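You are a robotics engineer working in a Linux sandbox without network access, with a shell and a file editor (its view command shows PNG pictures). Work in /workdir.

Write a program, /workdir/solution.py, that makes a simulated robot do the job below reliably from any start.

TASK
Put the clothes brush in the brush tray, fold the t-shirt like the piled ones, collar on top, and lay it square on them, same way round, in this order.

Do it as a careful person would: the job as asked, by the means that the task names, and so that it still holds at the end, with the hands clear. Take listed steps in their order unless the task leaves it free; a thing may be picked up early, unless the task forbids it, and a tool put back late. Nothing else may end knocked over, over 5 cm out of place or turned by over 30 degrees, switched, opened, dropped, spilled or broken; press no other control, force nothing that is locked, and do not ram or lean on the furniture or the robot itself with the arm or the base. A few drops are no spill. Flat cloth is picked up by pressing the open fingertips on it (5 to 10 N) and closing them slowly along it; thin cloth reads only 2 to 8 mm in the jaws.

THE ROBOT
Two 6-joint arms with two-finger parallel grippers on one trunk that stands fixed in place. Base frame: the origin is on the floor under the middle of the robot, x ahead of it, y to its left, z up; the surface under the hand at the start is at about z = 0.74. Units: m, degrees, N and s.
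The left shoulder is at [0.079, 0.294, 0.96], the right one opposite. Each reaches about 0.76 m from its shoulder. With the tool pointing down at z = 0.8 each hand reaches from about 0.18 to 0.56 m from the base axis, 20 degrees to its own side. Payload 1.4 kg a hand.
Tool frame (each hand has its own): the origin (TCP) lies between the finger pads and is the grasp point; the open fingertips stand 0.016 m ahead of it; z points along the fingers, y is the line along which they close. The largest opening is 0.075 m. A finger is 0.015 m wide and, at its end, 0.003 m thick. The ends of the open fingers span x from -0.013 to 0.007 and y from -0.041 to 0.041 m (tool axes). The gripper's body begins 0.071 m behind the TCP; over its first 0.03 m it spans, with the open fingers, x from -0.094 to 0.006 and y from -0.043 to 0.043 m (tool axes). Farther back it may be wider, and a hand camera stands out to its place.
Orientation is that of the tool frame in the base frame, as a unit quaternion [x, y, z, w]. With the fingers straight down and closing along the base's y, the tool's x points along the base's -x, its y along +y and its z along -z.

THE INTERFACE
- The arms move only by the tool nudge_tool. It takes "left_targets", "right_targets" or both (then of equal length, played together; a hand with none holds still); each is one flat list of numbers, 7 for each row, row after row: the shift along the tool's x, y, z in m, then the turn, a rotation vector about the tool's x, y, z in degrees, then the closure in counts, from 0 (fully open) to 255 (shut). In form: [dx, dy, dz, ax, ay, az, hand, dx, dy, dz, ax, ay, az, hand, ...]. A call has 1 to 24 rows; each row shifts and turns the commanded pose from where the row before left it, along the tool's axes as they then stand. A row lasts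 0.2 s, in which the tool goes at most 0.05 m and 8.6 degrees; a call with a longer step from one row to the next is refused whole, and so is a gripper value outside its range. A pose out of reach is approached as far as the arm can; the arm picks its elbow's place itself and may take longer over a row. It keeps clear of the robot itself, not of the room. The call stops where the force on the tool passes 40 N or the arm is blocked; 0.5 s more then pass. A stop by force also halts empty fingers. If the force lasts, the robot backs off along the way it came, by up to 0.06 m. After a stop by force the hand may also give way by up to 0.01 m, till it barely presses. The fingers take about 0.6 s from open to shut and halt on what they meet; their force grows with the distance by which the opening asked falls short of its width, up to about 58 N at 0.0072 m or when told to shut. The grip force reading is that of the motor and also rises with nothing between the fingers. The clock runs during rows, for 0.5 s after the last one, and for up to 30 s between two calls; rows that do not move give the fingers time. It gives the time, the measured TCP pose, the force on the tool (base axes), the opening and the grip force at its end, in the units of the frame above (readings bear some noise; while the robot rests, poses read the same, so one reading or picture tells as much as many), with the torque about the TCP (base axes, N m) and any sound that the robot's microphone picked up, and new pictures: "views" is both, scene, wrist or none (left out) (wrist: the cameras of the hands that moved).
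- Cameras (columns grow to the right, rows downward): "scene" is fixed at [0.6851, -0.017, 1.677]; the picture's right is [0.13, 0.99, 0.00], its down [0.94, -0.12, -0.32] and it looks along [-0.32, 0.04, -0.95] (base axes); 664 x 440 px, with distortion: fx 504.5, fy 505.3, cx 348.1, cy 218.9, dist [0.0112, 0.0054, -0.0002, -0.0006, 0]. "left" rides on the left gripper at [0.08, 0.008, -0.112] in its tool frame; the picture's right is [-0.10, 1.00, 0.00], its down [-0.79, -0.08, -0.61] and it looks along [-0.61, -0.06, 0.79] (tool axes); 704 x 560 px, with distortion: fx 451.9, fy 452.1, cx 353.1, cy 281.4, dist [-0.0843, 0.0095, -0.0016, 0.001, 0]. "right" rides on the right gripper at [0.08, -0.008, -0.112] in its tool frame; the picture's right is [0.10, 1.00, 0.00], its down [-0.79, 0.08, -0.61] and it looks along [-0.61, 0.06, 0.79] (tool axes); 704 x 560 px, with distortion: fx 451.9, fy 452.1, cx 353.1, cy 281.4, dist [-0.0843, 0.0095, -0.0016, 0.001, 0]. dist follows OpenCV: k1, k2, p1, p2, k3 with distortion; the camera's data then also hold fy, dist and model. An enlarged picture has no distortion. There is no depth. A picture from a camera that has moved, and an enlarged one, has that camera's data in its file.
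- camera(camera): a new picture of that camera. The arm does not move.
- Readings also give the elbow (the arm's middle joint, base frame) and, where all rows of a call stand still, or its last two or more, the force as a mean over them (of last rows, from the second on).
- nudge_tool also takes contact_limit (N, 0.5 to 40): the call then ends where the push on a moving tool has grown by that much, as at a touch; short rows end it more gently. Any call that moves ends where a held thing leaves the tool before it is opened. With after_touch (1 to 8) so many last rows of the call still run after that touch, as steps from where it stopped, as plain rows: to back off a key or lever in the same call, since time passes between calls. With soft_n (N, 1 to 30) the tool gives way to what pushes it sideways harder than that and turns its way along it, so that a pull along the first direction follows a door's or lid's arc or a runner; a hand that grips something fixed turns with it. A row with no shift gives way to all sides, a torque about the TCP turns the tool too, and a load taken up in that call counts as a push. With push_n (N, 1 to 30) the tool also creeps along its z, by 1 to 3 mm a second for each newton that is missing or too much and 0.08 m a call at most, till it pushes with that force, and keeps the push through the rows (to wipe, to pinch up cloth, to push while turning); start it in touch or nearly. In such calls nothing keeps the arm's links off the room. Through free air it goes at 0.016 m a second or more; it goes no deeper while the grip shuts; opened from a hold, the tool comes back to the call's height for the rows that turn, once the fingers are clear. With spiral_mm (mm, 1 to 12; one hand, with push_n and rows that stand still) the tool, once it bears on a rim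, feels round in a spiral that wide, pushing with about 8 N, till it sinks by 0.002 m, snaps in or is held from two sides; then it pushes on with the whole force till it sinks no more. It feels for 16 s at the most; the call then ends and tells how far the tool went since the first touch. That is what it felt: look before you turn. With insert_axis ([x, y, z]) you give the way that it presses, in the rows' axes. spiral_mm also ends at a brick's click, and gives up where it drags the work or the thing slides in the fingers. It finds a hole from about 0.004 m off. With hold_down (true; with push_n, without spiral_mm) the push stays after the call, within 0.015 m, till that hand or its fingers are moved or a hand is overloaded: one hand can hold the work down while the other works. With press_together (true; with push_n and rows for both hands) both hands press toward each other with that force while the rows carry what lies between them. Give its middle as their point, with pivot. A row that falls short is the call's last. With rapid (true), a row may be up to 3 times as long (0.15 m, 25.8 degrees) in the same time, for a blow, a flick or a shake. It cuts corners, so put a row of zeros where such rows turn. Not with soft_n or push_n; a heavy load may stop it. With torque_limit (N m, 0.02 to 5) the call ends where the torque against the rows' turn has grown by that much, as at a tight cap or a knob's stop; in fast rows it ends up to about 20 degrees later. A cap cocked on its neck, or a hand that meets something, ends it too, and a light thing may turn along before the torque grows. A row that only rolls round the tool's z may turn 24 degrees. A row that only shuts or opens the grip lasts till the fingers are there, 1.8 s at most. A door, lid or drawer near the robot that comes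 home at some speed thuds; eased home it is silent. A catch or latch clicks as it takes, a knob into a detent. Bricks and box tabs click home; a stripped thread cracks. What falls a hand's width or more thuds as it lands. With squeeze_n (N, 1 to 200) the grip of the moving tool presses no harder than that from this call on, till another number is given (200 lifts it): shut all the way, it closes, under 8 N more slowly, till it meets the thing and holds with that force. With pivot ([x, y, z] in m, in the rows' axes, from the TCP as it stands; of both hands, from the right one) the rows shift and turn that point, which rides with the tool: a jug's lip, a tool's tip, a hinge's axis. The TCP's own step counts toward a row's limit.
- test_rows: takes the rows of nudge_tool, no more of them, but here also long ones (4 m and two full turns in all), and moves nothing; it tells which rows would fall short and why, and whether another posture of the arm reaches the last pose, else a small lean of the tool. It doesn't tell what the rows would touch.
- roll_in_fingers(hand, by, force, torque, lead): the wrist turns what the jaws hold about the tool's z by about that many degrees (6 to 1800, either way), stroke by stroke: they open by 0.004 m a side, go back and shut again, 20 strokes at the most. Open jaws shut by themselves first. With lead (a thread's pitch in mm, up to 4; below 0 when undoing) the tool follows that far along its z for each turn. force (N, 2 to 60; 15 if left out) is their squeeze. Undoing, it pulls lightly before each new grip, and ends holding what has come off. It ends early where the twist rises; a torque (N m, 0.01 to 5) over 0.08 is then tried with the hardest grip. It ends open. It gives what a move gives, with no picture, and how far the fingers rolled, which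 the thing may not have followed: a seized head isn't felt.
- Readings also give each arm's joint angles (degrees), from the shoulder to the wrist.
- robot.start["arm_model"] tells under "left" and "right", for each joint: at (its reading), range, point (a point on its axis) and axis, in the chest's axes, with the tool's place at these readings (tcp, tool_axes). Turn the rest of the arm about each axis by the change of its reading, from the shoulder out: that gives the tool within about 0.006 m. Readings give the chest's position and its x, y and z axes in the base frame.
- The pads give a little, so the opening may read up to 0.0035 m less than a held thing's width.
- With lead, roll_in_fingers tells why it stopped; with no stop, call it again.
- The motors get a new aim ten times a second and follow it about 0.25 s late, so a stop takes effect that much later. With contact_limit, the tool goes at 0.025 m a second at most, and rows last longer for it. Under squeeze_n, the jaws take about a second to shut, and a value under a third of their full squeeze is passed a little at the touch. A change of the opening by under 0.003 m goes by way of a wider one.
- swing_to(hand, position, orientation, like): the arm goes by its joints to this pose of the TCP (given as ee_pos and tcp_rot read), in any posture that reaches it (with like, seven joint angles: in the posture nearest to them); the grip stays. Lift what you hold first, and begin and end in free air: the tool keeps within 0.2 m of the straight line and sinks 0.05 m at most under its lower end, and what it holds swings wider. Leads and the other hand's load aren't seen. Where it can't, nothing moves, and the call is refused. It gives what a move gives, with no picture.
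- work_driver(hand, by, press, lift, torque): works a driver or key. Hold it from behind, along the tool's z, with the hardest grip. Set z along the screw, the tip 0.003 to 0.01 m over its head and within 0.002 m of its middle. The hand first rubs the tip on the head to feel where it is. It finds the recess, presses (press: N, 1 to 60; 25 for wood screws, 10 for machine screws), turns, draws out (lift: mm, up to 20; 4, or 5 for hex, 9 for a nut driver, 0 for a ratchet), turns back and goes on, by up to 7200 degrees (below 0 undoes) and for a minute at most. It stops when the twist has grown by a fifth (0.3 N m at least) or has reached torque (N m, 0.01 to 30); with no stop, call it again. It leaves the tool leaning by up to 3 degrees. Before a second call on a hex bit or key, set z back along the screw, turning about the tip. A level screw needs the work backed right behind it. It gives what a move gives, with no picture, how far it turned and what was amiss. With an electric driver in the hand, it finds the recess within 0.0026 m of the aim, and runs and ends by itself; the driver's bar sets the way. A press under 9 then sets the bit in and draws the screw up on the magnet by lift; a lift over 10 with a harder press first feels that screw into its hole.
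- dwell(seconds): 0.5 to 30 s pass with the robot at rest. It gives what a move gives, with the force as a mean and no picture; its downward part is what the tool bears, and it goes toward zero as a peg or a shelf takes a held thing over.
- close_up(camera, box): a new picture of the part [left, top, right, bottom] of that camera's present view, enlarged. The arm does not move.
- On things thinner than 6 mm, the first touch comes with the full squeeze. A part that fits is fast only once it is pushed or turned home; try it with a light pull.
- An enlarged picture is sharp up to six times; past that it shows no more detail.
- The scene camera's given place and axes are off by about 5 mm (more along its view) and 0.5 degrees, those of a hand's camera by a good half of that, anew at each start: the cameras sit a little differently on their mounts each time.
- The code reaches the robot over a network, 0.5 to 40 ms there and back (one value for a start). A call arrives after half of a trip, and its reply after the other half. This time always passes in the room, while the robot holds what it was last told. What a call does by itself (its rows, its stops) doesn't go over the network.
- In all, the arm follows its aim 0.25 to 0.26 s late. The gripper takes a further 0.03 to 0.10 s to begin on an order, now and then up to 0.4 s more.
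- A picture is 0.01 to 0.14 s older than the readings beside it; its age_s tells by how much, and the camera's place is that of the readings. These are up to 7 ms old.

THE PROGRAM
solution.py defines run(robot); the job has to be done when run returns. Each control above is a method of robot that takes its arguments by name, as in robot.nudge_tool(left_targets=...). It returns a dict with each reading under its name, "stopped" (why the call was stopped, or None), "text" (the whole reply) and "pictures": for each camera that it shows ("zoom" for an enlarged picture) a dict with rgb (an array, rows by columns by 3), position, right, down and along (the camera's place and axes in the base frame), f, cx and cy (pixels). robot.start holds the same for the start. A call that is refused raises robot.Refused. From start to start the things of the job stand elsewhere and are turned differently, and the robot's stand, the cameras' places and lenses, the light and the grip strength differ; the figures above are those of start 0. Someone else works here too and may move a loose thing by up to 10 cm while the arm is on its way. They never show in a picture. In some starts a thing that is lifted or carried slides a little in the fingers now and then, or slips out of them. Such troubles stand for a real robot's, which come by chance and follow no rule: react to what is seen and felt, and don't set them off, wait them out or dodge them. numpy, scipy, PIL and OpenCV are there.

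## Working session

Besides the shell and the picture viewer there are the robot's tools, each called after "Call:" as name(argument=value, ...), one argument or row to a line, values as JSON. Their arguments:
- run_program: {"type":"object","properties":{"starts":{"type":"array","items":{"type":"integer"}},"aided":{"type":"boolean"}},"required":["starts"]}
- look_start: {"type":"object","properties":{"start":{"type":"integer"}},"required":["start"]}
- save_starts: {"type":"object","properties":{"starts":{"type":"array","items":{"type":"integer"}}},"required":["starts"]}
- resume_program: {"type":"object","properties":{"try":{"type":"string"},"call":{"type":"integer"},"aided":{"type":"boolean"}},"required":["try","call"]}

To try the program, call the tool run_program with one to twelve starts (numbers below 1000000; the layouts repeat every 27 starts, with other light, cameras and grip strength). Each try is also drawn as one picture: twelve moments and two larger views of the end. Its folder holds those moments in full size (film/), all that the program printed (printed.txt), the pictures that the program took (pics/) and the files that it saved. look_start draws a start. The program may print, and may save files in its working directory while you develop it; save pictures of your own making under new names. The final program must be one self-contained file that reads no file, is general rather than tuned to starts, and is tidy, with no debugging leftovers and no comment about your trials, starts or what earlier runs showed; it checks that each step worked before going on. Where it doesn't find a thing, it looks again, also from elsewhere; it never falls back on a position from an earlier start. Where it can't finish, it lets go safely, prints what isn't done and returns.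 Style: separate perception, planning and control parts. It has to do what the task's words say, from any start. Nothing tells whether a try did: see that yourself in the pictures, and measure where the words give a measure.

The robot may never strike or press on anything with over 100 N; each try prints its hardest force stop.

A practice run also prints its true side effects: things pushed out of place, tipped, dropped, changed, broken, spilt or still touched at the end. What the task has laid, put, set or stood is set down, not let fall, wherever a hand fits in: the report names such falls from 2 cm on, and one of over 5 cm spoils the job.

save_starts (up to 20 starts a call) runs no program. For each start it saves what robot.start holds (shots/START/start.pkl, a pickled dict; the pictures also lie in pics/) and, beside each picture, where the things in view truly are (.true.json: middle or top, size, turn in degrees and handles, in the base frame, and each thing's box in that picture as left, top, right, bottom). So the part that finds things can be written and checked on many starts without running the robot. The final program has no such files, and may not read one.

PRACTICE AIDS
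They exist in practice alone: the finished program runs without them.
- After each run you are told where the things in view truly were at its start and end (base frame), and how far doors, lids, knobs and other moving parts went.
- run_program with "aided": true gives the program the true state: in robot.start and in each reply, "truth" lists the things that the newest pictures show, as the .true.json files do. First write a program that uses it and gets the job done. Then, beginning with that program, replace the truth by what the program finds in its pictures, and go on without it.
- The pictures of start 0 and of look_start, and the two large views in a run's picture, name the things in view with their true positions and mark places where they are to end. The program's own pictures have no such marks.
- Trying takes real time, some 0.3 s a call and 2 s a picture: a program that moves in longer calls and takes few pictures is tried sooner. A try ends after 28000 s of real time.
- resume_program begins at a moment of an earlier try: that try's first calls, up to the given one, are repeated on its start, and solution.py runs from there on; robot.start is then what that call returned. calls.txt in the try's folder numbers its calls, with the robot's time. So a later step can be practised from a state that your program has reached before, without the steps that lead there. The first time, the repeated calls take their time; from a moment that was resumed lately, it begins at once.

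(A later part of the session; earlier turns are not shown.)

```bash
cd /workdir; python3 -c "
import json,pickle,numpy as np
for s in range(40):
    th={}
    T=[]
    for c in ['scene','left','right']:
        for t in json.load(open(f'shots/{s}/pics/000_{c}.true.json'))['things']:
            t.pop('box',None)
            if t not in T: T.append(t)
    st=pickle.load(open(f'shots/{s}/start.pkl','rb'))
    b=[t for t in T if t['name']=='clothes brush'][0]
    tr=[t for t in T if t['name']=='brush tray'][0]
    sh=[t for t in T if t['name']=='purple t-shirt'][0]
    p=sorted([t for t in T if t['name'].startswith('folded')],key=lambda t:-t['centre'][2])
    oc=np.array(sh['own_corners'])
    print(s,'br',b['centre'],b['yaw'],'tray',tr.get('centre',tr.get('top'))[:2],tr['yaw'],'sh',sh['centre'],round(np.degrees(np.arctan2(*(np.array(sh['neck'])-sh['centre'])[1::-1])),1),round(np.linalg.norm(oc[0]-oc[1]),3),'pile',len(p),p[0]['centre'],p[0]['yaw'], 'cam',st['pictures']['scene']['position'].round(2), st['pictures']['scene']['f'])
"
python3 -c "
from PIL import Image
im=Image.new('RGB',(664*3,440*3))
for i in range(9):
    im.paste(Image.open(f'shots/{27+i}/pics/000_scene.png'),((i%3)*664,(i//3)*440))
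im.save(f'/tmp/m3.png')
"
```

```text
0 br [0.47, 0.14, 0.761] -25.0 tray [0.613, -0.196] -108.0 sh [0.469, 0.24, 0.742] 0.0 0.364 pile 3 [0.334, -0.216, 0.792] -90.0 cam [ 0.69 -0.02  1.68] 504.5
1 br [0.468, 0.094, 0.761] -19.0 tray [0.635, -0.279] -98.0 sh [0.469, 0.19, 0.742] 0.0 0.364 pile 3 [0.329, -0.237, 0.792] -92.0 cam [ 0.71 -0.21  1.7 ] 460.4
2 br [0.47, 0.09, 0.761] -25.0 tray [0.589, -0.301] -92.0 sh [0.469, 0.19, 0.742] 0.0 0.364 pile 3 [0.335, -0.249, 0.792] -89.0 cam [ 0.61 -0.27  1.7 ] 441.9
3 br [0.47, 0.14, 0.761] -25.0 tray [0.628, -0.176] -86.0 sh [0.469, 0.24, 0.742] 0.0 0.364 pile 3 [0.327, -0.21, 0.792] -87.0 cam [ 0.66 -0.19  1.65] 447.3
4 br [0.52, 0.09, 0.761] -25.0 tray [0.721, -0.203] -82.0 sh [0.519, 0.19, 0.742] 0.0 0.364 pile 3 [0.378, -0.247, 0.792] -90.0 cam [ 0.23 -0.08  1.67] 606.4
5 br [0.464, 0.153, 0.761] 2.0 tray [0.603, -0.209] -98.0 sh [0.469, 0.24, 0.742] 0.0 0.364 pile 3 [0.333, -0.22, 0.792] -91.0 cam [ 0.7  -0.09  2.03] 606.4
6 br [0.47, 0.04, 0.761] -25.0 tray [0.574, -0.296] -81.0 sh [0.469, 0.14, 0.742] 0.0 0.364 pile 3 [0.333, -0.331, 0.792] -92.0 cam [ 0.72 -0.2   2.04] 606.4
7 br [0.517, 0.097, 0.761] -12.0 tray [0.658, -0.208] -121.0 sh [0.519, 0.19, 0.742] 0.0 0.364 pile 3 [0.383, -0.24, 0.792] -88.0 cam [0.35 0.06 1.69] 446.6
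8 br [0.467, 0.062, 0.761] 0.0 tray [0.658, -0.272] -99.0 sh [0.469, 0.14, 0.742] 0.0 0.364 pile 3 [0.332, -0.261, 0.792] -92.0 cam [ 0.68 -0.3   1.69] 437.8
9 br [0.471, 0.044, 0.761] -23.0 tray [0.601, -0.259] -54.0 sh [0.469, 0.14, 0.742] 0.0 0.364 pile 3 [0.334, -0.316, 0.792] -90.0 cam [ 0.38 -0.05  1.72] 575.6
10 br [0.47, 0.09, 0.761] -25.0 tray [0.685, -0.241] -52.0 sh [0.469, 0.19, 0.742] 0.0 0.364 pile 3 [0.333, -0.254, 0.792] -89.0 cam [ 0.7  -0.18  1.73] 437.8
11 br [0.462, 0.094, 0.761] -26.0 tray [0.587, -0.259] -108.0 sh [0.469, 0.19, 0.742] 0.0 0.364 pile 3 [0.334, -0.263, 0.792] -91.0 cam [ 0.56 -0.38  1.66] 438.0
12 br [0.47, 0.14, 0.761] -25.0 tray [0.592, -0.197] -90.0 sh [0.469, 0.24, 0.742] 0.0 0.364 pile 3 [0.331, -0.204, 0.792] -93.0 cam [ 0.63 -0.25  1.64] 446.1
13 br [0.47, 0.04, 0.761] -25.0 tray [0.586, -0.294] -65.0 sh [0.469, 0.14, 0.742] 0.0 0.364 pile 3 [0.327, -0.315, 0.792] -89.0 cam [ 0.18 -0.07  1.68] 606.4
14 br [0.465, 0.134, 0.761] 5.0 tray [0.595, -0.227] -72.0 sh [0.469, 0.24, 0.742] 0.0 0.364 pile 3 [0.334, -0.216, 0.792] -90.0 cam [0.67 0.04 1.68] 606.4
15 br [0.47, 0.14, 0.761] -25.0 tray [0.569, -0.2] -95.0 sh [0.469, 0.24, 0.742] 0.0 0.364 pile 3 [0.334, -0.216, 0.792] -90.0 cam [ 0.54 -0.4   1.98] 606.4
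16 br [0.47, 0.037, 0.761] -14.0 tray [0.659, -0.282] -106.0 sh [0.469, 0.14, 0.742] 0.0 0.364 pile 3 [0.331, -0.314, 0.792] -88.0 cam [ 0.2  -0.06  1.69] 584.9
17 br [0.47, 0.04, 0.761] -25.0 tray [0.644, -0.334] -93.0 sh [0.469, 0.14, 0.742] 0.0 0.364 pile 3 [0.331, -0.301, 0.792] -89.0 cam [ 0.5  -0.26  1.75] 426.1
18 br [0.47, 0.14, 0.761] -25.0 tray [0.621, -0.244] -101.0 sh [0.469, 0.24, 0.742] 0.0 0.364 pile 3 [0.333, -0.228, 0.792] -91.0 cam [ 0.4  -0.48  2.  ] 606.4
19 br [0.47, 0.09, 0.761] -25.0 tray [0.588, -0.279] -65.0 sh [0.469, 0.19, 0.742] 0.0 0.364 pile 3 [0.326, -0.256, 0.792] -90.0 cam [ 0.43 -0.21  1.72] 452.9
20 br [0.52, 0.09, 0.761] -25.0 tray [0.643, -0.305] -102.0 sh [0.519, 0.19, 0.742] 0.0 0.364 pile 3 [0.375, -0.238, 0.792] -89.0 cam [0.73 0.04 1.69] 606.4
21 br [0.468, 0.157, 0.761] -9.0 tray [0.556, -0.198] -83.0 sh [0.469, 0.24, 0.742] 0.0 0.364 pile 3 [0.328, -0.216, 0.792] -92.0 cam [ 0.21 -0.02  1.67] 606.4
22 br [0.464, 0.131, 0.761] -13.0 tray [0.62, -0.167] -99.0 sh [0.469, 0.24, 0.742] 0.0 0.364 pile 3 [0.334, -0.216, 0.792] -90.0 cam [0.57 0.06 1.69] 606.4
23 br [0.472, 0.038, 0.761] -12.0 tray [0.662, -0.302] -90.0 sh [0.469, 0.14, 0.742] 0.0 0.364 pile 3 [0.334, -0.242, 0.792] -88.0 cam [ 0.6  -0.06  1.74] 606.4
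24 br [0.52, 0.09, 0.761] -25.0 tray [0.629, -0.244] -82.0 sh [0.519, 0.19, 0.742] 0.0 0.364 pile 3 [0.384, -0.266, 0.792] -90.0 cam [0.38 0.09 1.69] 426.0
25 br [0.522, 0.094, 0.761] -7.0 tray [0.623, -0.269] -96.0 sh [0.519, 0.19, 0.742] 0.0 0.364 pile 3 [0.377, -0.251, 0.792] -89.0 cam [ 0.44 -0.3   1.69] 453.1
26 br [0.47, 0.14, 0.761] -25.0 tray [0.596, -0.259] -93.0 sh [0.469, 0.24, 0.742] 0.0 0.364 pile 3 [0.334, -0.216, 0.792] -90.0 cam [ 0.38 -0.13  1.73] 446.1
27 br [0.47, 0.14, 0.761] -25.0 tray [0.613, -0.196] -108.0 sh [0.469, 0.24, 0.742] 0.0 0.364 pile 3 [0.334, -0.216, 0.792] -90.0 cam [ 0.41 -0.18  1.7 ] 472.3
28 br [0.468, 0.094, 0.761] -19.0 tray [0.635, -0.279] -98.0 sh [0.469, 0.19, 0.742] 0.0 0.364 pile 3 [0.329, -0.237, 0.792] -92.0 cam [0.42 0.   1.74] 491.2
29 br [0.47, 0.09, 0.761] -25.0 tray [0.589, -0.301] -92.0 sh [0.469, 0.19, 0.742] 0.0 0.364 pile 3 [0.335, -0.249, 0.792] -89.0 cam [ 0.23 -0.16  1.71] 606.4
30 br [0.47, 0.14, 0.761] -25.0 tray [0.628, -0.176] -86.0 sh [0.469, 0.24, 0.742] 0.0 0.364 pile 3 [0.327, -0.21, 0.792] -87.0 cam [0.7  0.1  1.65] 606.4
31 br [0.52, 0.09, 0.761] -25.0 tray [0.721, -0.203] -82.0 sh [0.519, 0.19, 0.742] 0.0 0.364 pile 3 [0.378, -0.247, 0.792] -90.0 cam [ 0.69 -0.18  1.69] 441.6
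32 br [0.464, 0.153, 0.761] 2.0 tray [0.603, -0.209] -98.0 sh [0.469, 0.24, 0.742] 0.0 0.364 pile 3 [0.333, -0.22, 0.792] -91.0 cam [ 0.46 -0.23  1.69] 446.5
33 br [0.47, 0.04, 0.761] -25.0 tray [0.574, -0.296] -81.0 sh [0.469, 0.14, 0.742] 0.0 0.364 pile 3 [0.333, -0.331, 0.792] -92.0 cam [ 0.55 -0.22  1.71] 450.7
34 br [0.517, 0.097, 0.761] -12.0 tray [0.658, -0.208] -121.0 sh [0.519, 0.19, 0.742] 0.0 0.364 pile 3 [0.383, -0.24, 0.792] -88.0 cam [ 0.28 -0.11  1.68] 606.4
35 br [0.467, 0.062, 0.761] 0.0 tray [0.658, -0.272] -99.0 sh [0.469, 0.14, 0.742] 0.0 0.364 pile 3 [0.332, -0.261, 0.792] -92.0 cam [ 0.56 -0.24  1.73] 457.4
36 br [0.471, 0.044, 0.761] -23.0 tray [0.601, -0.259] -54.0 sh [0.469, 0.14, 0.742] 0.0 0.364 pile 3 [0.334, -0.316, 0.792] -90.0 cam [ 0.62 -0.24  1.69] 476.8
37 br [0.47, 0.09, 0.761] -25.0 tray [0.685, -0.241] -52.0 sh [0.469, 0.19, 0.742] 0.0 0.364 pile 3 [0.333, -0.254, 0.792] -89.0 cam [ 0.63 -0.22  1.74] 436.5
38 br [0.462, 0.094, 0.761] -26.0 tray [0.587, -0.259] -108.0 sh [0.469, 0.19, 0.742] 0.0 0.364 pile 3 [0.334, -0.263, 0.792] -91.0 cam [ 0.35 -0.05  1.72] 457.3
39 br [0.47, 0.14, 0.761] -25.0 tray [0.592, -0.197] -90.0 sh [0.469, 0.24, 0.742] 0.0 0.364 pile 2 [0.331, -0.204, 0.792] -93.0 cam [ 0.18 -0.06  1.68] 606.4
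```

View /workdir/runs/003_start14/pics/000_scene.png

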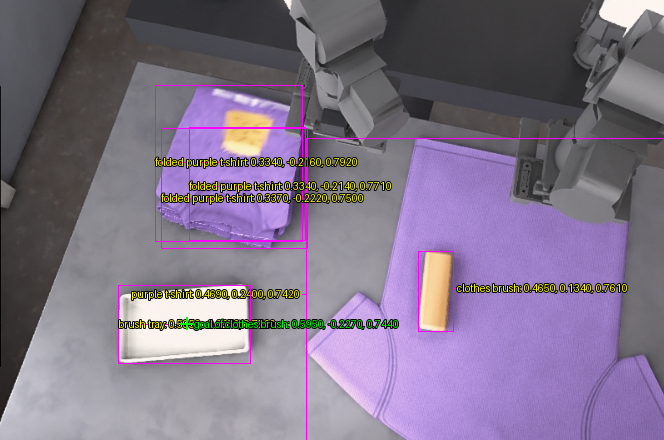

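```bash
mkdir -p /workdir/dev; cd /workdir/dev; cat > kin.py <<'EOF'
import numpy as np, pickle
from scipy.spatial.transform import Rotation as Rot
class Arm:
    def __init__(s, m, chest):
        keep=[i for i,a in enumerate(m['axis']) if np.linalg.norm(a)>0.5]
        s.keep=keep
        s.at=np.radians(np.array(m['at'])[keep]); s.rng=np.radians(np.array(m['range'])[keep])
        s.pt=np.array(m['point'])[keep]+chest; ax=np.array(m['axis'])[keep]; s.ax=ax/np.linalg.norm(ax,axis=1)[:,None]
        s.tcp=np.array(m['tcp'])+chest; s.R=Rot.from_matrix(np.array(m['tool_axes']).T).as_matrix()
    def fk(s,q):
        R=np.eye(3); t=np.zeros(3); P=[];A=[]
        for i in range(6):
            p=R@s.pt[i]+t; a=R@s.ax[i]; P.append(p);A.append(a)
            d=q[i]-s.at[i]; K=np.array([[0,-a[2],a[1]],[a[2],0,-a[0]],[-a[1],a[0],0]])
            Q=np.eye(3)+np.sin(d)*K+(1-np.cos(d))*K@K
            R=Q@R; t=Q@(t-p)+p
        return R@s.tcp+t, R@s.R, np.array(P), np.array(A)
    def ik(s,p,R,q=None,it=60):
        q=s.at.copy() if q is None else q.copy()
        for _ in range(it):
            pp,RR,P,A=s.fk(q)
            e=np.r_[p-pp,0.3*Rot.from_matrix(R@RR.T).as_rotvec()]
            if np.linalg.norm(e)<2e-4: break
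            J=np.r_[np.cross(A,pp-P).T,0.3*A.T]
            dq=J.T@np.linalg.solve(J@J.T+1e-4*np.eye(6),e)
            dq*=min(1,0.4/np.abs(dq).max())
            q=np.clip(q+dq,s.rng[:,0],s.rng[:,1])
        return q,np.linalg.norm(e)
DOWN=np.diag([-1.,1,-1])
def tool(yaw,lean=0,side=0):
    # yaw about z; lean: fingers point towards heading
    return Rot.from_euler('ZYX',[yaw,-lean,side],degrees=True).as_matrix()@DOWN
def load(s=0):
    st=pickle.load(open(f'/workdir/shots/{s}/start.pkl','rb'))
    return {h:Arm(st['arm_model'][h],np.array(st['chest position'])) for h in ('left','right')}
if __name__=='__main__':
    A=load()
    a=A['left']
    for z in (0.755,0.85,1.0,1.1):
      print('z',z,' min radial lean for left arm')
      ys=np.arange(-0.4,0.61,0.1)
      print('     ',' '.join('%5.1f'%y for y in ys))
      for x in np.arange(0.2,0.81,0.05):
        row=[]
        for y in ys:
            yaw=np.degrees(np.arctan2(y-0.3,x-0.06)); r='    -'
            for lean in range(0,91,5):
                q,e=a.ik(np.array([x,y,z]),tool(yaw,lean),it=30)
                if e<1e-3: r='%5d'%lean;break
            row.append(r)
        print('%.2f '%x,' '.join(row))
EOF
time python3 kin.py
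```

```text
z 0.755  min radial lean for left arm
       -0.4  -0.3  -0.2  -0.1  -0.0   0.1   0.2   0.3   0.4   0.5   0.6
0.20     60    30    10     0     0     0     0     0     0     0     0
0.25     65    35    15     0     0     0     0     0     0     0     0
0.30     70    40    15     0     0     0     0     0     0     0     0
0.35      -    45    25     5     0     0     0     0     0     0     0
0.40      -    50    30    10     0     0     0     0     0     0     0
0.45      -    60    35    20     0     0     0     0     0     0     0
0.50      -    75    45    25    10     0     0     0     0     0    10
0.55      -     -    55    35    20    10     5     0     5    10    20
0.60      -     -    70    45    30    20    15    15    15    20    30
0.65      -     -     -    60    45    35    30    25    30    35    45
0.70      -     -     -     -    55    45    40    40    40    45    55
0.75      -     -     -     -    85    60    55    50    55    60    85
0.80      -     -     -     -     -     -    75    70    75     -     -
z 0.85  min radial lean for left arm
       -0.4  -0.3  -0.2  -0.1  -0.0   0.1   0.2   0.3   0.4   0.5   0.6
0.20     60    35    15     0     0     0     0     0     0     0     0
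0.25     65    40    15     0     0     0     0     0     0     0     0
0.30     70    40    20     0     0     0     0     0     0     0     0
0.35     75    45    25     5     0     0     0     0     0     0     0
0.40      -    55    30    15     0     0     0     0     0     0     0
0.45      -    60    40    20     5     0     0     0     0     0     5
0.50      -    70    45    30    15     5     0     0     0     5    15
0.55      -     -    55    40    25    15    10     5    10    15    25
0.60      -     -    70    50    35    25    20    20    20    25    35
0.65      -     -    90    60    45    35    30    30    30    35    45
0.70      -     -     -    75    60    50    40    40    40    50    60
0.75      -     -     -     -    75    60    55    55    55    60    75
0.80      -     -     -     -     -    85    70    70    70    85     -
z 1.0  min radial lean for left arm
       -0.4  -0.3  -0.2  -0.1  -0.0   0.1   0.2   0.3   0.4   0.5   0.6
0.20     70    45    30    10     0     0     0     0     0     0     0
0.25     75    50    30    15     0     0     0     0     0     0     0
0.30     80    55    35    15     5     0     0     0     0     0     5
0.35     85    60    40    20    10     0     0     0     0     0    10
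0.40      -    65    45    30    15     5     0     0     0     5    15
0.45      -    70    50    35    20    15    10     5    10    15    20
0.50      -    80    60    45    30    20    15    15    15    20    30
0.55      -     -    65    50    40    30    25    20    25    30    40
0.60      -     -    75    60    50    40    35    30    35    40    50
0.65      -     -     -    70    55    50    45    40    45    50    55
0.70      -     -     -    85    70    60    55    50    55    60    70
0.75      -     -     -     -    85    70    65    65    65    70    85
0.80      -     -     -     -     -    90    80    80    80    90     -
z 1.1  min radial lean for left arm
       -0.4  -0.3  -0.2  -0.1  -0.0   0.1   0.2   0.3   0.4   0.5   0.6
0.20     80    60    40    30    20    20    25    30    25    20    20
0.25     85    65    45    30    20    20    20    20    20    20    20
0.30     90    65    50    35    25    20    20    20    20    20    25
0.35      -    70    55    40    25    20    20    20    20    20    25
0.40      -    75    60    45    30    25    20    20    20    25    30
0.45      -    85    65    50    40    30    25    25    25    30    40
0.50      -     -    70    55    45    35    30    30    30    35    45
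0.55      -     -    80    65    50    45    40    35    40    45    50
0.60      -     -    90    70    60    50    50    45    50    50    60
0.65      -     -     -    80    70    60    55    55    55    60    70
0.70      -     -     -     -    80    70    65    65    65    70    80
0.75      -     -     -     -     -    85    80    75    80    85     -
0.80      -     -     -     -     -     -     -    90     -     -     -
real	0m26.218s
user	0m25.581s
sys	0m0.133s
```

```bash
cd /workdir; cat > solution.py <<'EOF'
import numpy as np, time, os, pickle
from scipy.spatial.transform import Rotation as Rot
def show(r,tag):
    print(tag, r['clock'], r['stopped'])
    for h in ('left','right'):
        print('  ',h, r.get(h+'_ee_pos'), r.get(h+'_tcp_rot'), r.get(h+'_contact_force'), r.get(h+'_finger_gap'))
def run(robot):
    print(os.getcwd(), os.listdir('.'), os.path.exists('/workdir/dev/kin.py'))
    print(robot.start.keys()); print(robot.start.get('truth'))
    print([m for m in dir(robot) if not m.startswith('_')])
    t=time.time()
    r=robot.nudge_tool(left_targets=[0,0.04,0,0,0,0,0]*6,right_targets=[0,-0.04,0,0,0,0,0]*6,views='both'); show(r,'a'); print(r['text']); print(r.keys(), time.time()-t)
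    t=time.time()
    for i in range(3):
        r=robot.nudge_tool(left_targets=[0,0,0,0,0,0,0]*2,right_targets=[0,0,0,0,0,0,0]*2); show(r,'still'); print(time.time()-t)
    for i in range(5):
        r=robot.nudge_tool(left_targets=[0,0,0.002,0,0,0,0],right_targets=[0,0,0.002,0,0,0,0]); show(r,'small'); print(time.time()-t)
    r=robot.nudge_tool(right_targets=[0,-0.04,0,0,0,0,0]*5,views='both'); show(r,'b')
    r=robot.close_up(camera='scene',box=[140,130,310,300]); print(r.keys(), {k:v for k,v in r['pictures']['zoom'].items() if k!='rgb'}, r['pictures']['zoom']['rgb'].shape)
    print(time.time()-t)
    r=robot.close_up(camera='scene',box=[400,270,640,420])
    r=robot.test_rows(left_targets=[-0.5,0,0,0,0,0,0]); print(r)
    r=robot.dwell(seconds=5); show(r,'dwell'); print(time.time()-t)
EOF
```

```text
(no output)
```

Call:
run_program(
  starts=[0],
  aided=true,
)

```text
start 0: the program ran to its end; ended at 15 s after 14 calls; force stops 0; side effects: none; picture: runs/004_start0/film.png
truly, at the start (base frame, m): clothes brush middle [0.47, 0.14, 0.761], turned -25.0 degrees; brush tray top [0.613, -0.196, 0.744], turned -108.0 degrees; purple t-shirt middle [0.469, 0.24, 0.742], its own corners (two of the hem, then the upper outer ends) [[0.209, 0.058, 0.742], [0.209, 0.422, 0.743], [0.596, 0.515, 0.743], [0.596, -0.035, 0.743]], the middle of its top edge [0.693, 0.24, 0.742], 100% lying open; folded purple t-shirt middle [0.334, -0.216, 0.792], turned -90.0 degrees; folded purple t-shirt middle [0.334, -0.214, 0.771], turned -89.0 degrees; folded purple t-shirt middle [0.337, -0.222, 0.75], turned -91.0 degrees; brush tray middle [0.613, -0.196, 0.752], turned -108.0 degrees
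truly, at the end (base frame, m): clothes brush middle [0.47, 0.14, 0.761], turned -25.0 degrees; brush tray top [0.613, -0.196, 0.744], turned -108.0 degrees; purple t-shirt middle [0.469, 0.24, 0.742], its own corners (two of the hem, then the upper outer ends) [[0.209, 0.058, 0.742], [0.209, 0.422, 0.743], [0.596, 0.515, 0.743], [0.596, -0.035, 0.743]], the middle of its top edge [0.693, 0.24, 0.742], 100% lying open; folded purple t-shirt middle [0.334, -0.216, 0.792], turned -90.0 degrees; folded purple t-shirt middle [0.334, -0.214, 0.771], turned -89.0 degrees; folded purple t-shirt middle [0.337, -0.222, 0.75], turned -91.0 degrees
753
   right [0.3232, -0.3212, 0.9433] [0.0, 1.0, 0.003, -0.002] [0.0, 0.2, 1.5] 0.075
6.89447021484375
small 8.1 None
   left [0.3439, 0.4376, 0.9423] [0.003, 1.0, -0.002, 0.0] [-0.7, 0.7, 1.0] 0.0753
   right [0.3244, -0.3206, 0.9419] [-0.001, 1.0, 0.003, -0.001] [-0.3, 0.5, 2.3] 0.075
8.644744873046875
b 9.6 None
   left [0.3436, 0.4376, 0.9416] [0.003, 1.0, -0.002, 0.0] [0.9, 0.2, 0.9] 0.0753
   right [0.3305, -0.521, 0.9382] [0.007, 1.0, -0.003, 0.006] [-2.6, 2.4, -0.8] 0.075
dict_keys(['stopped', 'text', '2.60 times; it has an f, cx and cy of its own', 'truth', 'pictures']) {'position': array([ 0.6851, -0.017 ,  1.677 ]), 'right': array([0.1285, 0.9917, 0.    ]), 'down': array([ 0.9394, -0.1217, -0.3206]), 'along': array([-0.3179,  0.0412, -0.9472]), 'f': 1310.0, 'cx': 650.7, 'cy': 230.3, 'age_s': 0.03} (441, 664, 3)
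13.083166122436523
{'stopped': None, 'text': 'left hand would fall short: row 1 (row 1: joint 4 at its end (1 is at the shoulder); short by 0.381 m and 0.0 degrees; no clear posture reaches the last pose from here)', 'left hand would fall short': 'row 1 (row 1: joint 4 at its end (1 is at the shoulder); short by 0.381 m and 0.0 degrees; no clear posture reaches the last pose from here)', 'truth': [{'name': 'clothes brush', 'centre': [0.47, 0.14, 0.761], 'size': [0.12, 0.042, 0.035], 'yaw': -25.0, 'tilt': 0, 'foot_top_z': [0.744, 0.779]}, {'name': 'brush tray', 'top': [0.613, -0.196, 0.744], 'size': [0.18, 0.09], 'yaw': -108.0}, {'name': 'purple t-shirt', 'centre': [0.469, 0.24, 0.742], 'corners': [[0.596, 0.515, 0.743], [0.209, 0.422, 0.743], [0.209, 0.058, 0.742], [0.596, -0.035, 0.743]], 'top_z': 0.747, 'own_corners': [[0.209, 0.058, 0.742], [0.209, 0.422, 0.743], [0.596, 0.515, 0.743], [0.596, -0.035, 0.743]], 'lies_open': 1.0, 'neck': [0.693, 0.24, 0.742]}, {'name': 'folded purple t-shirt', 'centre': [0.334, -0.216, 0.792], 'size': [0.215, 0.244, 0.021], 'yaw': -90.0, 'tilt': 0, 'foot_top_z': [0.781, 0.802]}, {'name': 'folded purple t-shirt', 'centre': [0.334, -0.214, 0.771], 'size': [0.215, 0.244, 0.021], 'yaw': -89.0, 'tilt': 0, 'foot_top_z': [0.759, 0.783]}, {'name': 'folded purple t-shirt', 'centre': [0.337, -0.222, 0.75], 'size': [0.215, 0.244, 0.021], 'yaw': -91.0, 'tilt': 0, 'foot_top_z': [0.738, 0.762]}], 'pictures': {}}
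dwell 15.2 None
   left [0.3434, 0.4375, 0.9413] [0.003, 1.0, -0.002, -0.001] [-0.1, 0.1, 1.2] 0.0753
   right [0.3282, -0.5213, 0.9391] [-0.001, 1.0, 0.001, 0.002] [-3.1, 3.3, -1.0] 0.075
17.916919708251953
```

```bash
ls -R /workdir/runs | head -60
```

```text
/workdir/runs:
003_start14
004_start0

/workdir/runs/003_start14:
pics

/workdir/runs/003_start14/pics:
000_left.json
000_left.png
000_right.json
000_right.png
000_scene.json
000_scene.png

/workdir/runs/004_start0:
calls.txt
film
film.png
pics
printed.txt
solution.py

/workdir/runs/004_start0/film:
00_0s.png
01_0s.png
02_2s.png
03_2s.png
04_7s.png
05_7s.png
06_10s.png
07_10s.png
08_15s.png
09_15s.png
10_15s.png
11_15s.png

/workdir/runs/004_start0/pics:
000_left.json
000_left.png
000_right.json
000_right.png
000_scene.json
000_scene.png
001_left.json
001_left.png
001_right.json
001_right.png
001_scene.json
001_scene.png
011_right.json
011_right.png
011_scene.json
011_scene.png
012_zoom.json
012_zoom.png
013_zoom.json
013_zoom.png
```

```bash
cd /workdir/runs/004_start0; cut -c1-600 printed.txt | head -70; cut -c1-200 calls.txt
```

```text
/workdir/runs/004_start0 ['.link', 'solution.py', 'printed.txt', 'pics'] True
dict_keys(['stopped', 'text', 'clock', 'left_ee_pos', 'left_tcp_rot', 'left_contact_force', 'left_ft_torque', 'left_finger_gap', 'left_grasp_force', 'left_joint angles', 'left_elbow', 'right_ee_pos', 'right_tcp_rot', 'right_contact_force', 'right_ft_torque', 'right_finger_gap', 'right_grasp_force', 'right_joint angles', 'right_elbow', 'chest position', 'chest axes', 'truth', 'pictures', 'arm_model'])
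[{'name': 'clothes brush', 'centre': [0.47, 0.14, 0.761], 'size': [0.12, 0.042, 0.035], 'yaw': -25.0, 'tilt': 0, 'foot_top_z': [0.744, 0.779]}, {'name': 'brush tray', 'top': [0.613, -0.196, 0.744], 'size': [0.18, 0.09], 'yaw': -108.0}, {'name': 'purple t-shirt', 'centre': [0.469, 0.24, 0.742], 'corners': [[0.596, 0.515, 0.743], [0.209, 0.422, 0.743], [0.209, 0.058, 0.742], [0.596, -0.035, 0.743]], 'top_z': 0.747, 'own_corners': [[0.209, 0.058, 0.742], [0.209, 0.422, 0.743], [0.596, 0.515, 0.743], [0.596, -0.035, 0.743]], 'lies_open': 1.0, 'neck': [0.693, 0.24, 0.742]}, {'name': 'folded purple 
['Refused', 'start']
a 1.9 None
   left [0.343, 0.4385, 0.9496] [-0.004, 1.0, 0.001, 0.004] [-3.6, -1.9, -1.5] 0.0753
   right [0.3229, -0.3204, 0.9488] [0.005, 1.0, 0.002, -0.003] [3.9, -0.5, 0.6] 0.075
clock: 1.9
left_ee_pos: [0.343, 0.4385, 0.9496]
left_tcp_rot: [-0.004, 1.0, 0.001, 0.004]
left_contact_force: [-3.6, -1.9, -1.5]
left_ft_torque: [0.05, -0.01, 0.05]
left_finger_gap: 0.0753
left_grasp_force: 0.0
left_joint angles: [-23.0, 18.1, 0.0, 90.4, 71.1, 89.9, -22.6]
left_elbow: [0.1534, 0.3379, 1.2108]
right_ee_pos: [0.3229, -0.3204, 0.9488]
right_tcp_rot: [0.005, 1.0, 0.002, -0.003]
right_contact_force: [3.9, -0.5, 0.6]
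right_ft_torque: [-0.01, 0.03, -0.04]
right_finger_gap: 0.075
right_grasp_force: 0.1
right_joint angles: [-4.0, 8.5, 0.0, 102.6, 69.3, 89.8, -3.4]
right_elbow: [0.119, -0.3027, 1.2196]
left joints allow a turn about the tool's z of: [90.0, -150.0]
right joints allow a turn about the tool's z of: [130.0, -120.0]
chest position: [0.0, 0.0, 0.9599]
chest axes: [[1.0, 0.0, 0.0], [0.0, 1.0, 0.0], [0.0, 0.0, 1.0]]
dict_keys(['stopped', 'text', 'clock', 'left_ee_pos', 'left_tcp_rot', 'left_contact_force', 'left_ft_torque', 'left_finger_gap', 'left_grasp_force', 'left_joint angles', 'left_elbow', 'right_ee_pos', 'right_tcp_rot', 'right_contact_force', 'right_ft_torque', 'right_finger_gap', 'right_grasp_force', 'right_joint angles', 'right_elbow', "left joints allow a turn about the tool's z of", "right joints allow a turn about the tool's z of", 'chest position', 'chest axes', 'truth', 'pictures']) 4.396958112716675
still 2.8 None
   left [0.3427, 0.4391, 0.9499] [0.001, 1.0, 0.0, 0.003] [-3.5, -1.4, 0.2] 0.0753
   right [0.3228, -0.3207, 0.9488] [0.0, 1.0, 0.003, -0.004] [4.5, -0.1, 0.1] 0.075
1.1979658603668213
still 3.7 None
   left [0.3428, 0.4391, 0.9499] [0.001, 1.0, 0.0, 0.003] [-2.9, -1.8, -0.5] 0.0753
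   right [0.3228, -0.3207, 0.9488] [0.0, 1.0, 0.003, -0.004] [3.5, 0.2, -0.2] 0.075
2.359785318374634
still 4.6 None
   left [0.3428, 0.4391, 0.95] [0.001, 1.0, 0.0, 0.003] [-3.5, -1.1, -0.9] 0.0753
   right [0.3228, -0.3207, 0.9488] [0.0, 1.0, 0.003, -0.004] [2.9, -0.1, 1.2] 0.075
3.5817739963531494
small 5.3 None
   left [0.3432, 0.4386, 0.9496] [0.002, 1.0, 0.0, 0.003] [-4.0, -0.4, -1.4] 0.0753
   right [0.3234, -0.3207, 0.9474] [0.0, 1.0, 0.002, -0.003] [1.3, 0.5, 1.1] 0.075
4.4522480964660645
small 6.0 None
   left [0.3436, 0.4385, 0.9476] [0.002, 1.0, -0.001, 0.0] [-3.7, -1.3, -0.9] 0.0753
   right [0.3231, -0.3209, 0.9461] [0.0, 1.0, 0.002, -0.003] [2.0, -0.1, 1.7] 0.075
5.314702033996582
small 6.7 None
   left [0.3426, 0.4377, 0.9456] [0.002, 1.0, -0.002, -0.002] [0.5, 0.8, 1.7] 0.0753
   right [0.3238, -0.321, 0.9454] [0.0, 1.0, 0.003, -0.001] [-0.5, -0.1, 1.6] 0.075
6.068809270858765
small 7.4 None
   left [0.3432, 0.4377, 0.9446] [0.002, 1.0, -0.002, -0.001] [-0.1, 0.7, 0.4] 0.0753
   right [0.3232, -0.3212, 0.9433] [0.0, 1.0, 0.003, -0.002] [0.0, 0.2, 1.5] 0.075
6.89447021484375
small 8.1 None
   left [0.3439, 0.4376, 0.9423] [0.003, 1.0, -0.002, 0.0] [-0.7, 0.7, 1.0] 0.0753
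   right [0.3244, -0.3206, 0.9419] [-0.001, 1.0, 0.003, -0.001] [-0.3, 0.5, 2.3] 0.075
8.644744873046875
b 9.6 None
   left [0.3436, 0.4376, 0.9416] [0.003, 1.0, -0.002, 0.0] [0.9, 0.2, 0.9] 0.0753
   right [0.3305, -0.521, 0.9382] [0.007, 1.0, -0.003, 0.006] [-2.6, 2.4, -0.8] 0.075
dict_keys(['stopped', 'text', '2.60 times; it has an f, cx and cy of its own', 'truth', 'pictures']) {'position': array([ 0.6851, -0.017 ,  1.677 ]), 'right': array([0.1285, 0.9917, 0.    ]), 'down': array([ 0.9394, -0.1217, -0.3206]), 'along': array([-0.3179,  0.0412, -0.9472]), 'f': 1310.0, 'cx': 650.7, 'cy': 230.3, 'age_s': 0.03} (441, 664, 3)
13.083166122436523
{'stopped': None, 'text': 'left hand would fall short: row 1 (row 1: joint 4 at its end (1 is at the shoulder); short by 0.381 m and 0.0 degrees; no clear posture reaches the last pose from here)', 'left hand would fall short': 'row 1 (row 1: joint 4 at its end (1 is at the shoulder); short by 0.381 m and 0.0 degrees; no clear posture reaches the last pose from here)', 'truth': [{'name': 'clothes brush', 'centre': [0.47, 0.14, 0.761], 'size': [0.12, 0.042, 0.035], 'yaw': -25.0, 'tilt': 0, 'foot_top_z': [0.744, 0.779]}, {'name': 'brush tray', 'top': [0.613, -0.196, 0.744], 'size': [0.18, 0.09],
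dwell 15.2 None
   left [0.3434, 0.4375, 0.9413] [0.003, 1.0, -0.002, -0.001] [-0.1, 0.1, 1.2] 0.0753
   right [0.3282, -0.5213, 0.9391] [-0.001, 1.0, 0.001, 0.002] [-3.1, 3.3, -1.0] 0.075
1 1.9 s nudge_tool
2 2.8 s nudge_tool
3 3.7 s nudge_tool
4 4.6 s nudge_tool
5 5.3 s nudge_tool
6 6.0 s nudge_tool
7 6.7 s nudge_tool
8 7.4 s nudge_tool
9 8.1 s nudge_tool
10 9.6 s nudge_tool
11 9.6 s close_up
12 9.7 s close_up
13 9.7 s test_rows
14 15.2 s dwell
```

View /workdir/runs/004_start0/film.png

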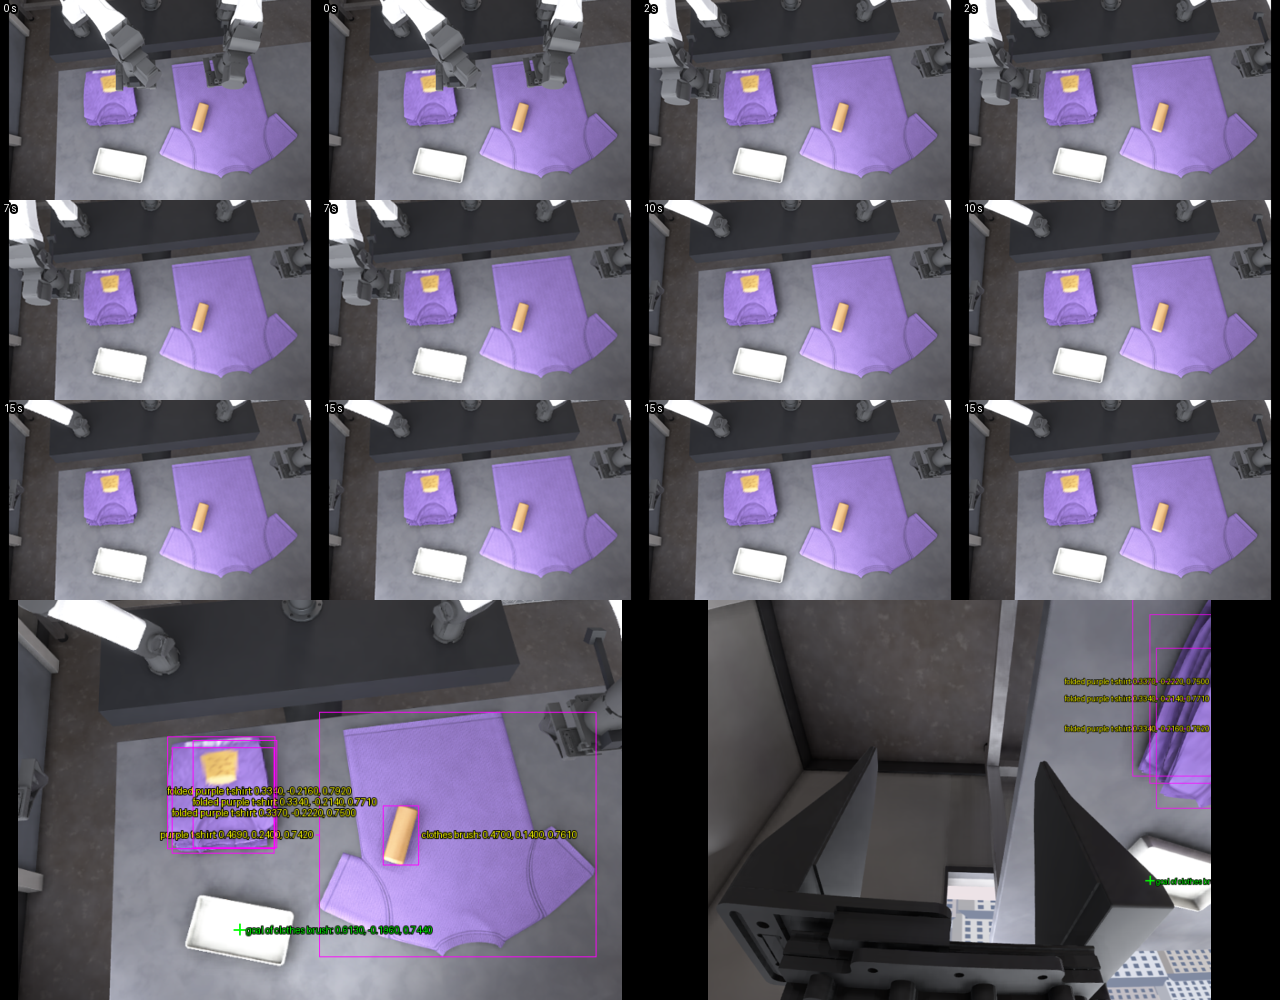

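View /workdir/runs/004_start0/pics/012_zoom.png

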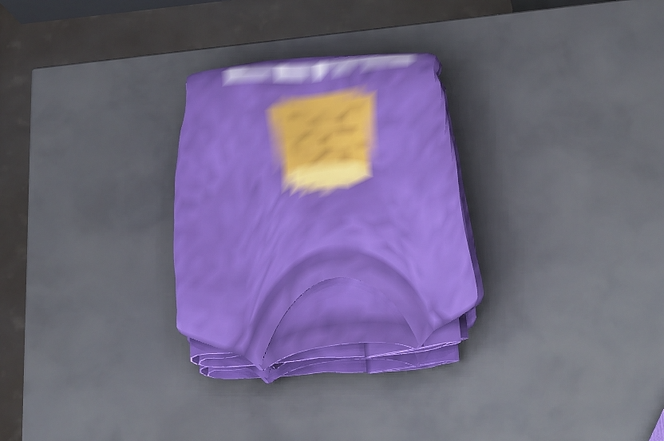

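```bash
cd /workdir/dev; cat > truth.py <<'EOF'
import json,numpy as np
def things(s):
    T=[]
    for c in ['scene','left','right']:
        for t in json.load(open(f'/workdir/shots/{s}/pics/000_{c}.true.json'))['things']:
            t.pop('box',None)
            if t not in T: T.append(t)
    b=[t for t in T if t['name']=='clothes brush'][0]
    tr=[t for t in T if t['name']=='brush tray'][0]
    sh=[t for t in T if t['name']=='purple t-shirt'][0]
    p=sorted([t for t in T if t['name'].startswith('folded')],key=lambda t:-t['centre'][2])
    return dict(brush=b,tray=dict(c=tr.get('centre',tr.get('top'))[:2],yaw=tr['yaw']),shirt=sh,pile=p[0])
EOF
cat > r1.py <<'EOF'
from kin import *
from truth import things
A=load(); a=A['right']
def best(p,yaws,leans=(0,15,30,45,60,70)):
    for side in range(0,60,5):
        for lean in leans:
            for yaw in yaws:
                for sg in ((1,-1) if side else (1,)):
                    q,e=a.ik(p,tool(yaw,lean,sg*side),it=20)
                    if e<1e-3: return yaw,lean,sg*side
for s in (0,1,3,4,7,8,10,16,17,23):
    t=things(s); b=t['brush']; tr=t['tray']
    print(s,'brush',b['centre'],b['yaw'],best(np.array(b['centre'])+[0,0,0.008],[b['yaw']]),'tray',tr,best(np.r_[tr['c'],0.77],[tr['yaw']+d+k for d in (-10,0,10) for k in (0,180)]),flush=True)
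EOF
time python3 r1.py
```

```text
0 brush [0.47, 0.14, 0.761] -25.0 (-25.0, 60, 5) tray {'c': [0.613, -0.196], 'yaw': -108.0} (62.0, 30, 0)
1 brush [0.468, 0.094, 0.761] -19.0 (-19.0, 30, 0) tray {'c': [0.635, -0.279], 'yaw': -98.0} (72.0, 60, 0)
3 brush [0.47, 0.14, 0.761] -25.0 (-25.0, 60, 5) tray {'c': [0.628, -0.176], 'yaw': -86.0} (84.0, 45, -5)
4 brush [0.52, 0.09, 0.761] -25.0 (-25.0, 60, 0) tray {'c': [0.721, -0.203], 'yaw': -82.0} (88.0, 60, -25)
7 brush [0.517, 0.097, 0.761] -12.0 (-12.0, 45, 0) tray {'c': [0.658, -0.208], 'yaw': -121.0} (49.0, 45, 0)
8 brush [0.467, 0.062, 0.761] 0.0 (0.0, 15, 0) tray {'c': [0.658, -0.272], 'yaw': -99.0} (71.0, 70, 0)
10 brush [0.47, 0.09, 0.761] -25.0 (-25.0, 45, 0) tray {'c': [0.685, -0.241], 'yaw': -52.0} (-42.0, 45, 0)
16 brush [0.47, 0.037, 0.761] -14.0 (-14.0, 15, 0) tray {'c': [0.659, -0.282], 'yaw': -106.0} (64.0, 60, 0)
17 brush [0.47, 0.04, 0.761] -25.0 (-25.0, 15, 0) tray {'c': [0.644, -0.334], 'yaw': -93.0} (77.0, 30, -10)
23 brush [0.472, 0.038, 0.761] -12.0 (-12.0, 15, 0) tray {'c': [0.662, -0.302], 'yaw': -90.0} (-100.0, 0, 15)
real	0m3.700s
user	0m3.568s
sys	0m0.117s
```

View /workdir/runs/004_start0/pics/013_zoom.png

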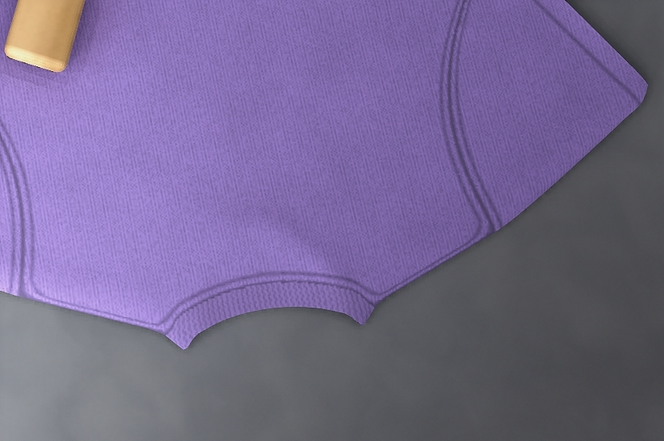

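```bash
cd /workdir/dev; cat > lib.py <<'EOF'
import numpy as np, time, pickle
from scipy.spatial.transform import Rotation as Rot
from kin import Arm, tool, DOWN, load
np.set_printoptions(precision=3,suppress=True,linewidth=160)
V=lambda *a: np.array(a,float)
UP=V(0,0,1)
def counts(gap): return float(np.clip(255*(1-gap/0.075),0,255))
def rot(axis,deg): return Rot.from_rotvec(np.radians(deg)*np.asarray(axis,float)/np.linalg.norm(axis)).as_matrix()
class H: pass
class Rig:
    def __init__(s,robot,grips=(0,0)):
        s.robot=robot; s.h={n:H() for n in ('left','right')}; s.arm=load(0); s.t0=time.time(); s.n=0
        s.read(robot.start)
        for (n,h),g in zip(s.h.items(),grips): h.aim=h.pos.copy(); h.aimR=h.R.copy(); h.grip=g
    def read(s,r):
        s.last=r
        if 'truth' in r: s.truth=r['truth']
        if 'left_ee_pos' not in r: return r
        for n,h in s.h.items():
            h.pos=V(*r[n+'_ee_pos']); h.R=Rot.from_quat(r[n+'_tcp_rot']).as_matrix(); h.gap=r[n+'_finger_gap']; h.F=V(*r[n+'_contact_force']); h.q=np.radians(np.delete(r[n+'_joint angles'],2))
        return r
    def log(s,tag,names=('left','right')):
        print(f"[{s.n}] {tag} t={s.last.get('clock')} real={time.time()-s.t0:.0f} stop={s.last['stopped']}")
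        for n in names:
            h=s.h[n]; print('     ',n,h.pos,'err',(h.pos-h.aim)*1000//1,'ang %.1f'%np.degrees(Rot.from_matrix(h.R@h.aimR.T).magnitude()),'F',h.F,'gap',h.gap,'gf',s.last.get(n+'_grasp_force'),flush=True)
    def shirt(s):
        for t in s.truth:
            if t['name']=='purple t-shirt': print('   SHIRT',{k:v for k,v in t.items() if k not in('name','box')}); return t
    def cam(s,name):
        s.n+=1; r=s.robot.camera(camera=name); s.truth=r.get('truth'); return r['pictures'][name]
    def zoom(s,name,box):
        s.n+=1; r=s.robot.close_up(camera=name,box=box); return r['pictures']['zoom']
    def move(s,tag='move',step=0.04,turn=8,hold=0,**kw):
        paths={n:kw.pop(n) for n in ('left','right') if n in kw}
        N=max(len(p) for p in paths.values())
        cur={n:(s.h[n].aim,s.h[n].aimR,s.h[n].grip) for n in paths}
        poses={n:[] for n in paths}
        for i in range(N):
            nxt={}
            for n,p in paths.items():
                w=tuple(p[min(i,len(p)-1)])+(None,None)
                nxt[n]=tuple(c if x is None else x for c,x in zip(cur[n],w))
            k=1
            for n in paths:
                k=max(k,int(np.ceil(np.linalg.norm(nxt[n][0]-cur[n][0])/step-1e-6)),int(np.ceil(np.degrees(Rot.from_matrix(cur[n][1].T@nxt[n][1]).magnitude())/turn-1e-6)))
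            for n in paths:
                rv=Rot.from_matrix(cur[n][1].T@nxt[n][1]).as_rotvec()
                for j in range(1,k+1):
                    f=j/k
                    poses[n].append((cur[n][0]+f*(nxt[n][0]-cur[n][0]),cur[n][1]@Rot.from_rotvec(f*rv).as_matrix(),cur[n][2]+f*(nxt[n][2]-cur[n][2])))
            cur=nxt
        for n in paths: poses[n]+= [poses[n][-1]]*hold
        M=len(next(iter(poses.values())))
        views=kw.pop('views',None)
        for a in range(0,M,24):
            args=dict(kw)
            if views and a+24>=M: args['views']=views
            for n in paths:
                h=s.h[n]; rows=[]
                for p,R,g in poses[n][a:a+24]:
                    rows+=list(h.aimR.T@(p-h.aim))+list(np.degrees(Rot.from_matrix(h.aimR.T@R).as_rotvec()))+[round(g)]
                    h.aim,h.aimR,h.grip=p,R,g
                args[n+'_targets']=[float(x) for x in rows]
            s.n+=1; r=s.read(s.robot.nudge_tool(**args))
            s.log(tag,paths)
            extra=[l for l in r['text'].split('\n') if not l.startswith(('left_','right_','chest','clock','left joints','right joints'))]
            if extra: print('      TEXT',extra)
            if r['stopped'] or 'push_n' in kw:
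                for n in paths: s.sync(n)
            if r['stopped']: break
        return r
    def sync(s,n):
        h=s.h[n]; h.aim=h.pos.copy(); h.aimR=h.R.copy()
EOF
cd ..; cat > solution.py <<'EOF'
import sys; sys.path.insert(0,'/workdir/dev')
from lib import *
def run(robot):
    g=Rig(robot)
    T={}
    for t in g.truth: T.setdefault(t['name'],t)
    b=T['clothes brush']; tr=T['brush tray']
    c=V(*b['centre'])+[0,0,0.006]
    def G(yaw): return rot(UP,yaw)@rot([1,0,0],20)@rot([0,1,0],-25)@DOWN
    R=G(b['yaw']); print(R[:,2], g.arm['right'].ik(c,R))
    g.move(left=[(V(0.25,0.45,0.95),)])
    g.move(right=[(c+[0,0,0.12]-0.03*R[:,2],R),(c-0.05*R[:,2],)],views='both')
    g.move(right=[(c,)],step=0.02,views='both')
    g.move(right=[(None,None,255),(None,),(None,),(None,),(None,)],squeeze_n=15,views='both')
    g.move(right=[(c+[0,0,0.08],)],step=0.02,views='both'); print(g.truth[0])
    p=V(*tr['top'])+[0,0,0.0175+0.006]; yaw=tr['yaw']+10
    R2=G(yaw); print(g.arm['right'].ik(p,R2))
    g.move(right=[(V(0.55,-0.05,0.87),G((yaw+b['yaw'])/2)),(p+[0,0,0.06],R2)],views='both'); print(g.truth[0])
    g.move(right=[(p-[0,0,0.01],)],step=0.01,contact_limit=4,views='both'); print(g.truth[0])
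    g.move(right=[(None,None,counts(0.062))],hold=3)
    g.move(right=[(g.h['right'].aim-0.05*R2[:,2]+[0,0,0.03],),(V(0.35,-0.2,0.95),tool(0))],views='both'); print(g.truth[0])
EOF
```

```text
(no output)
```

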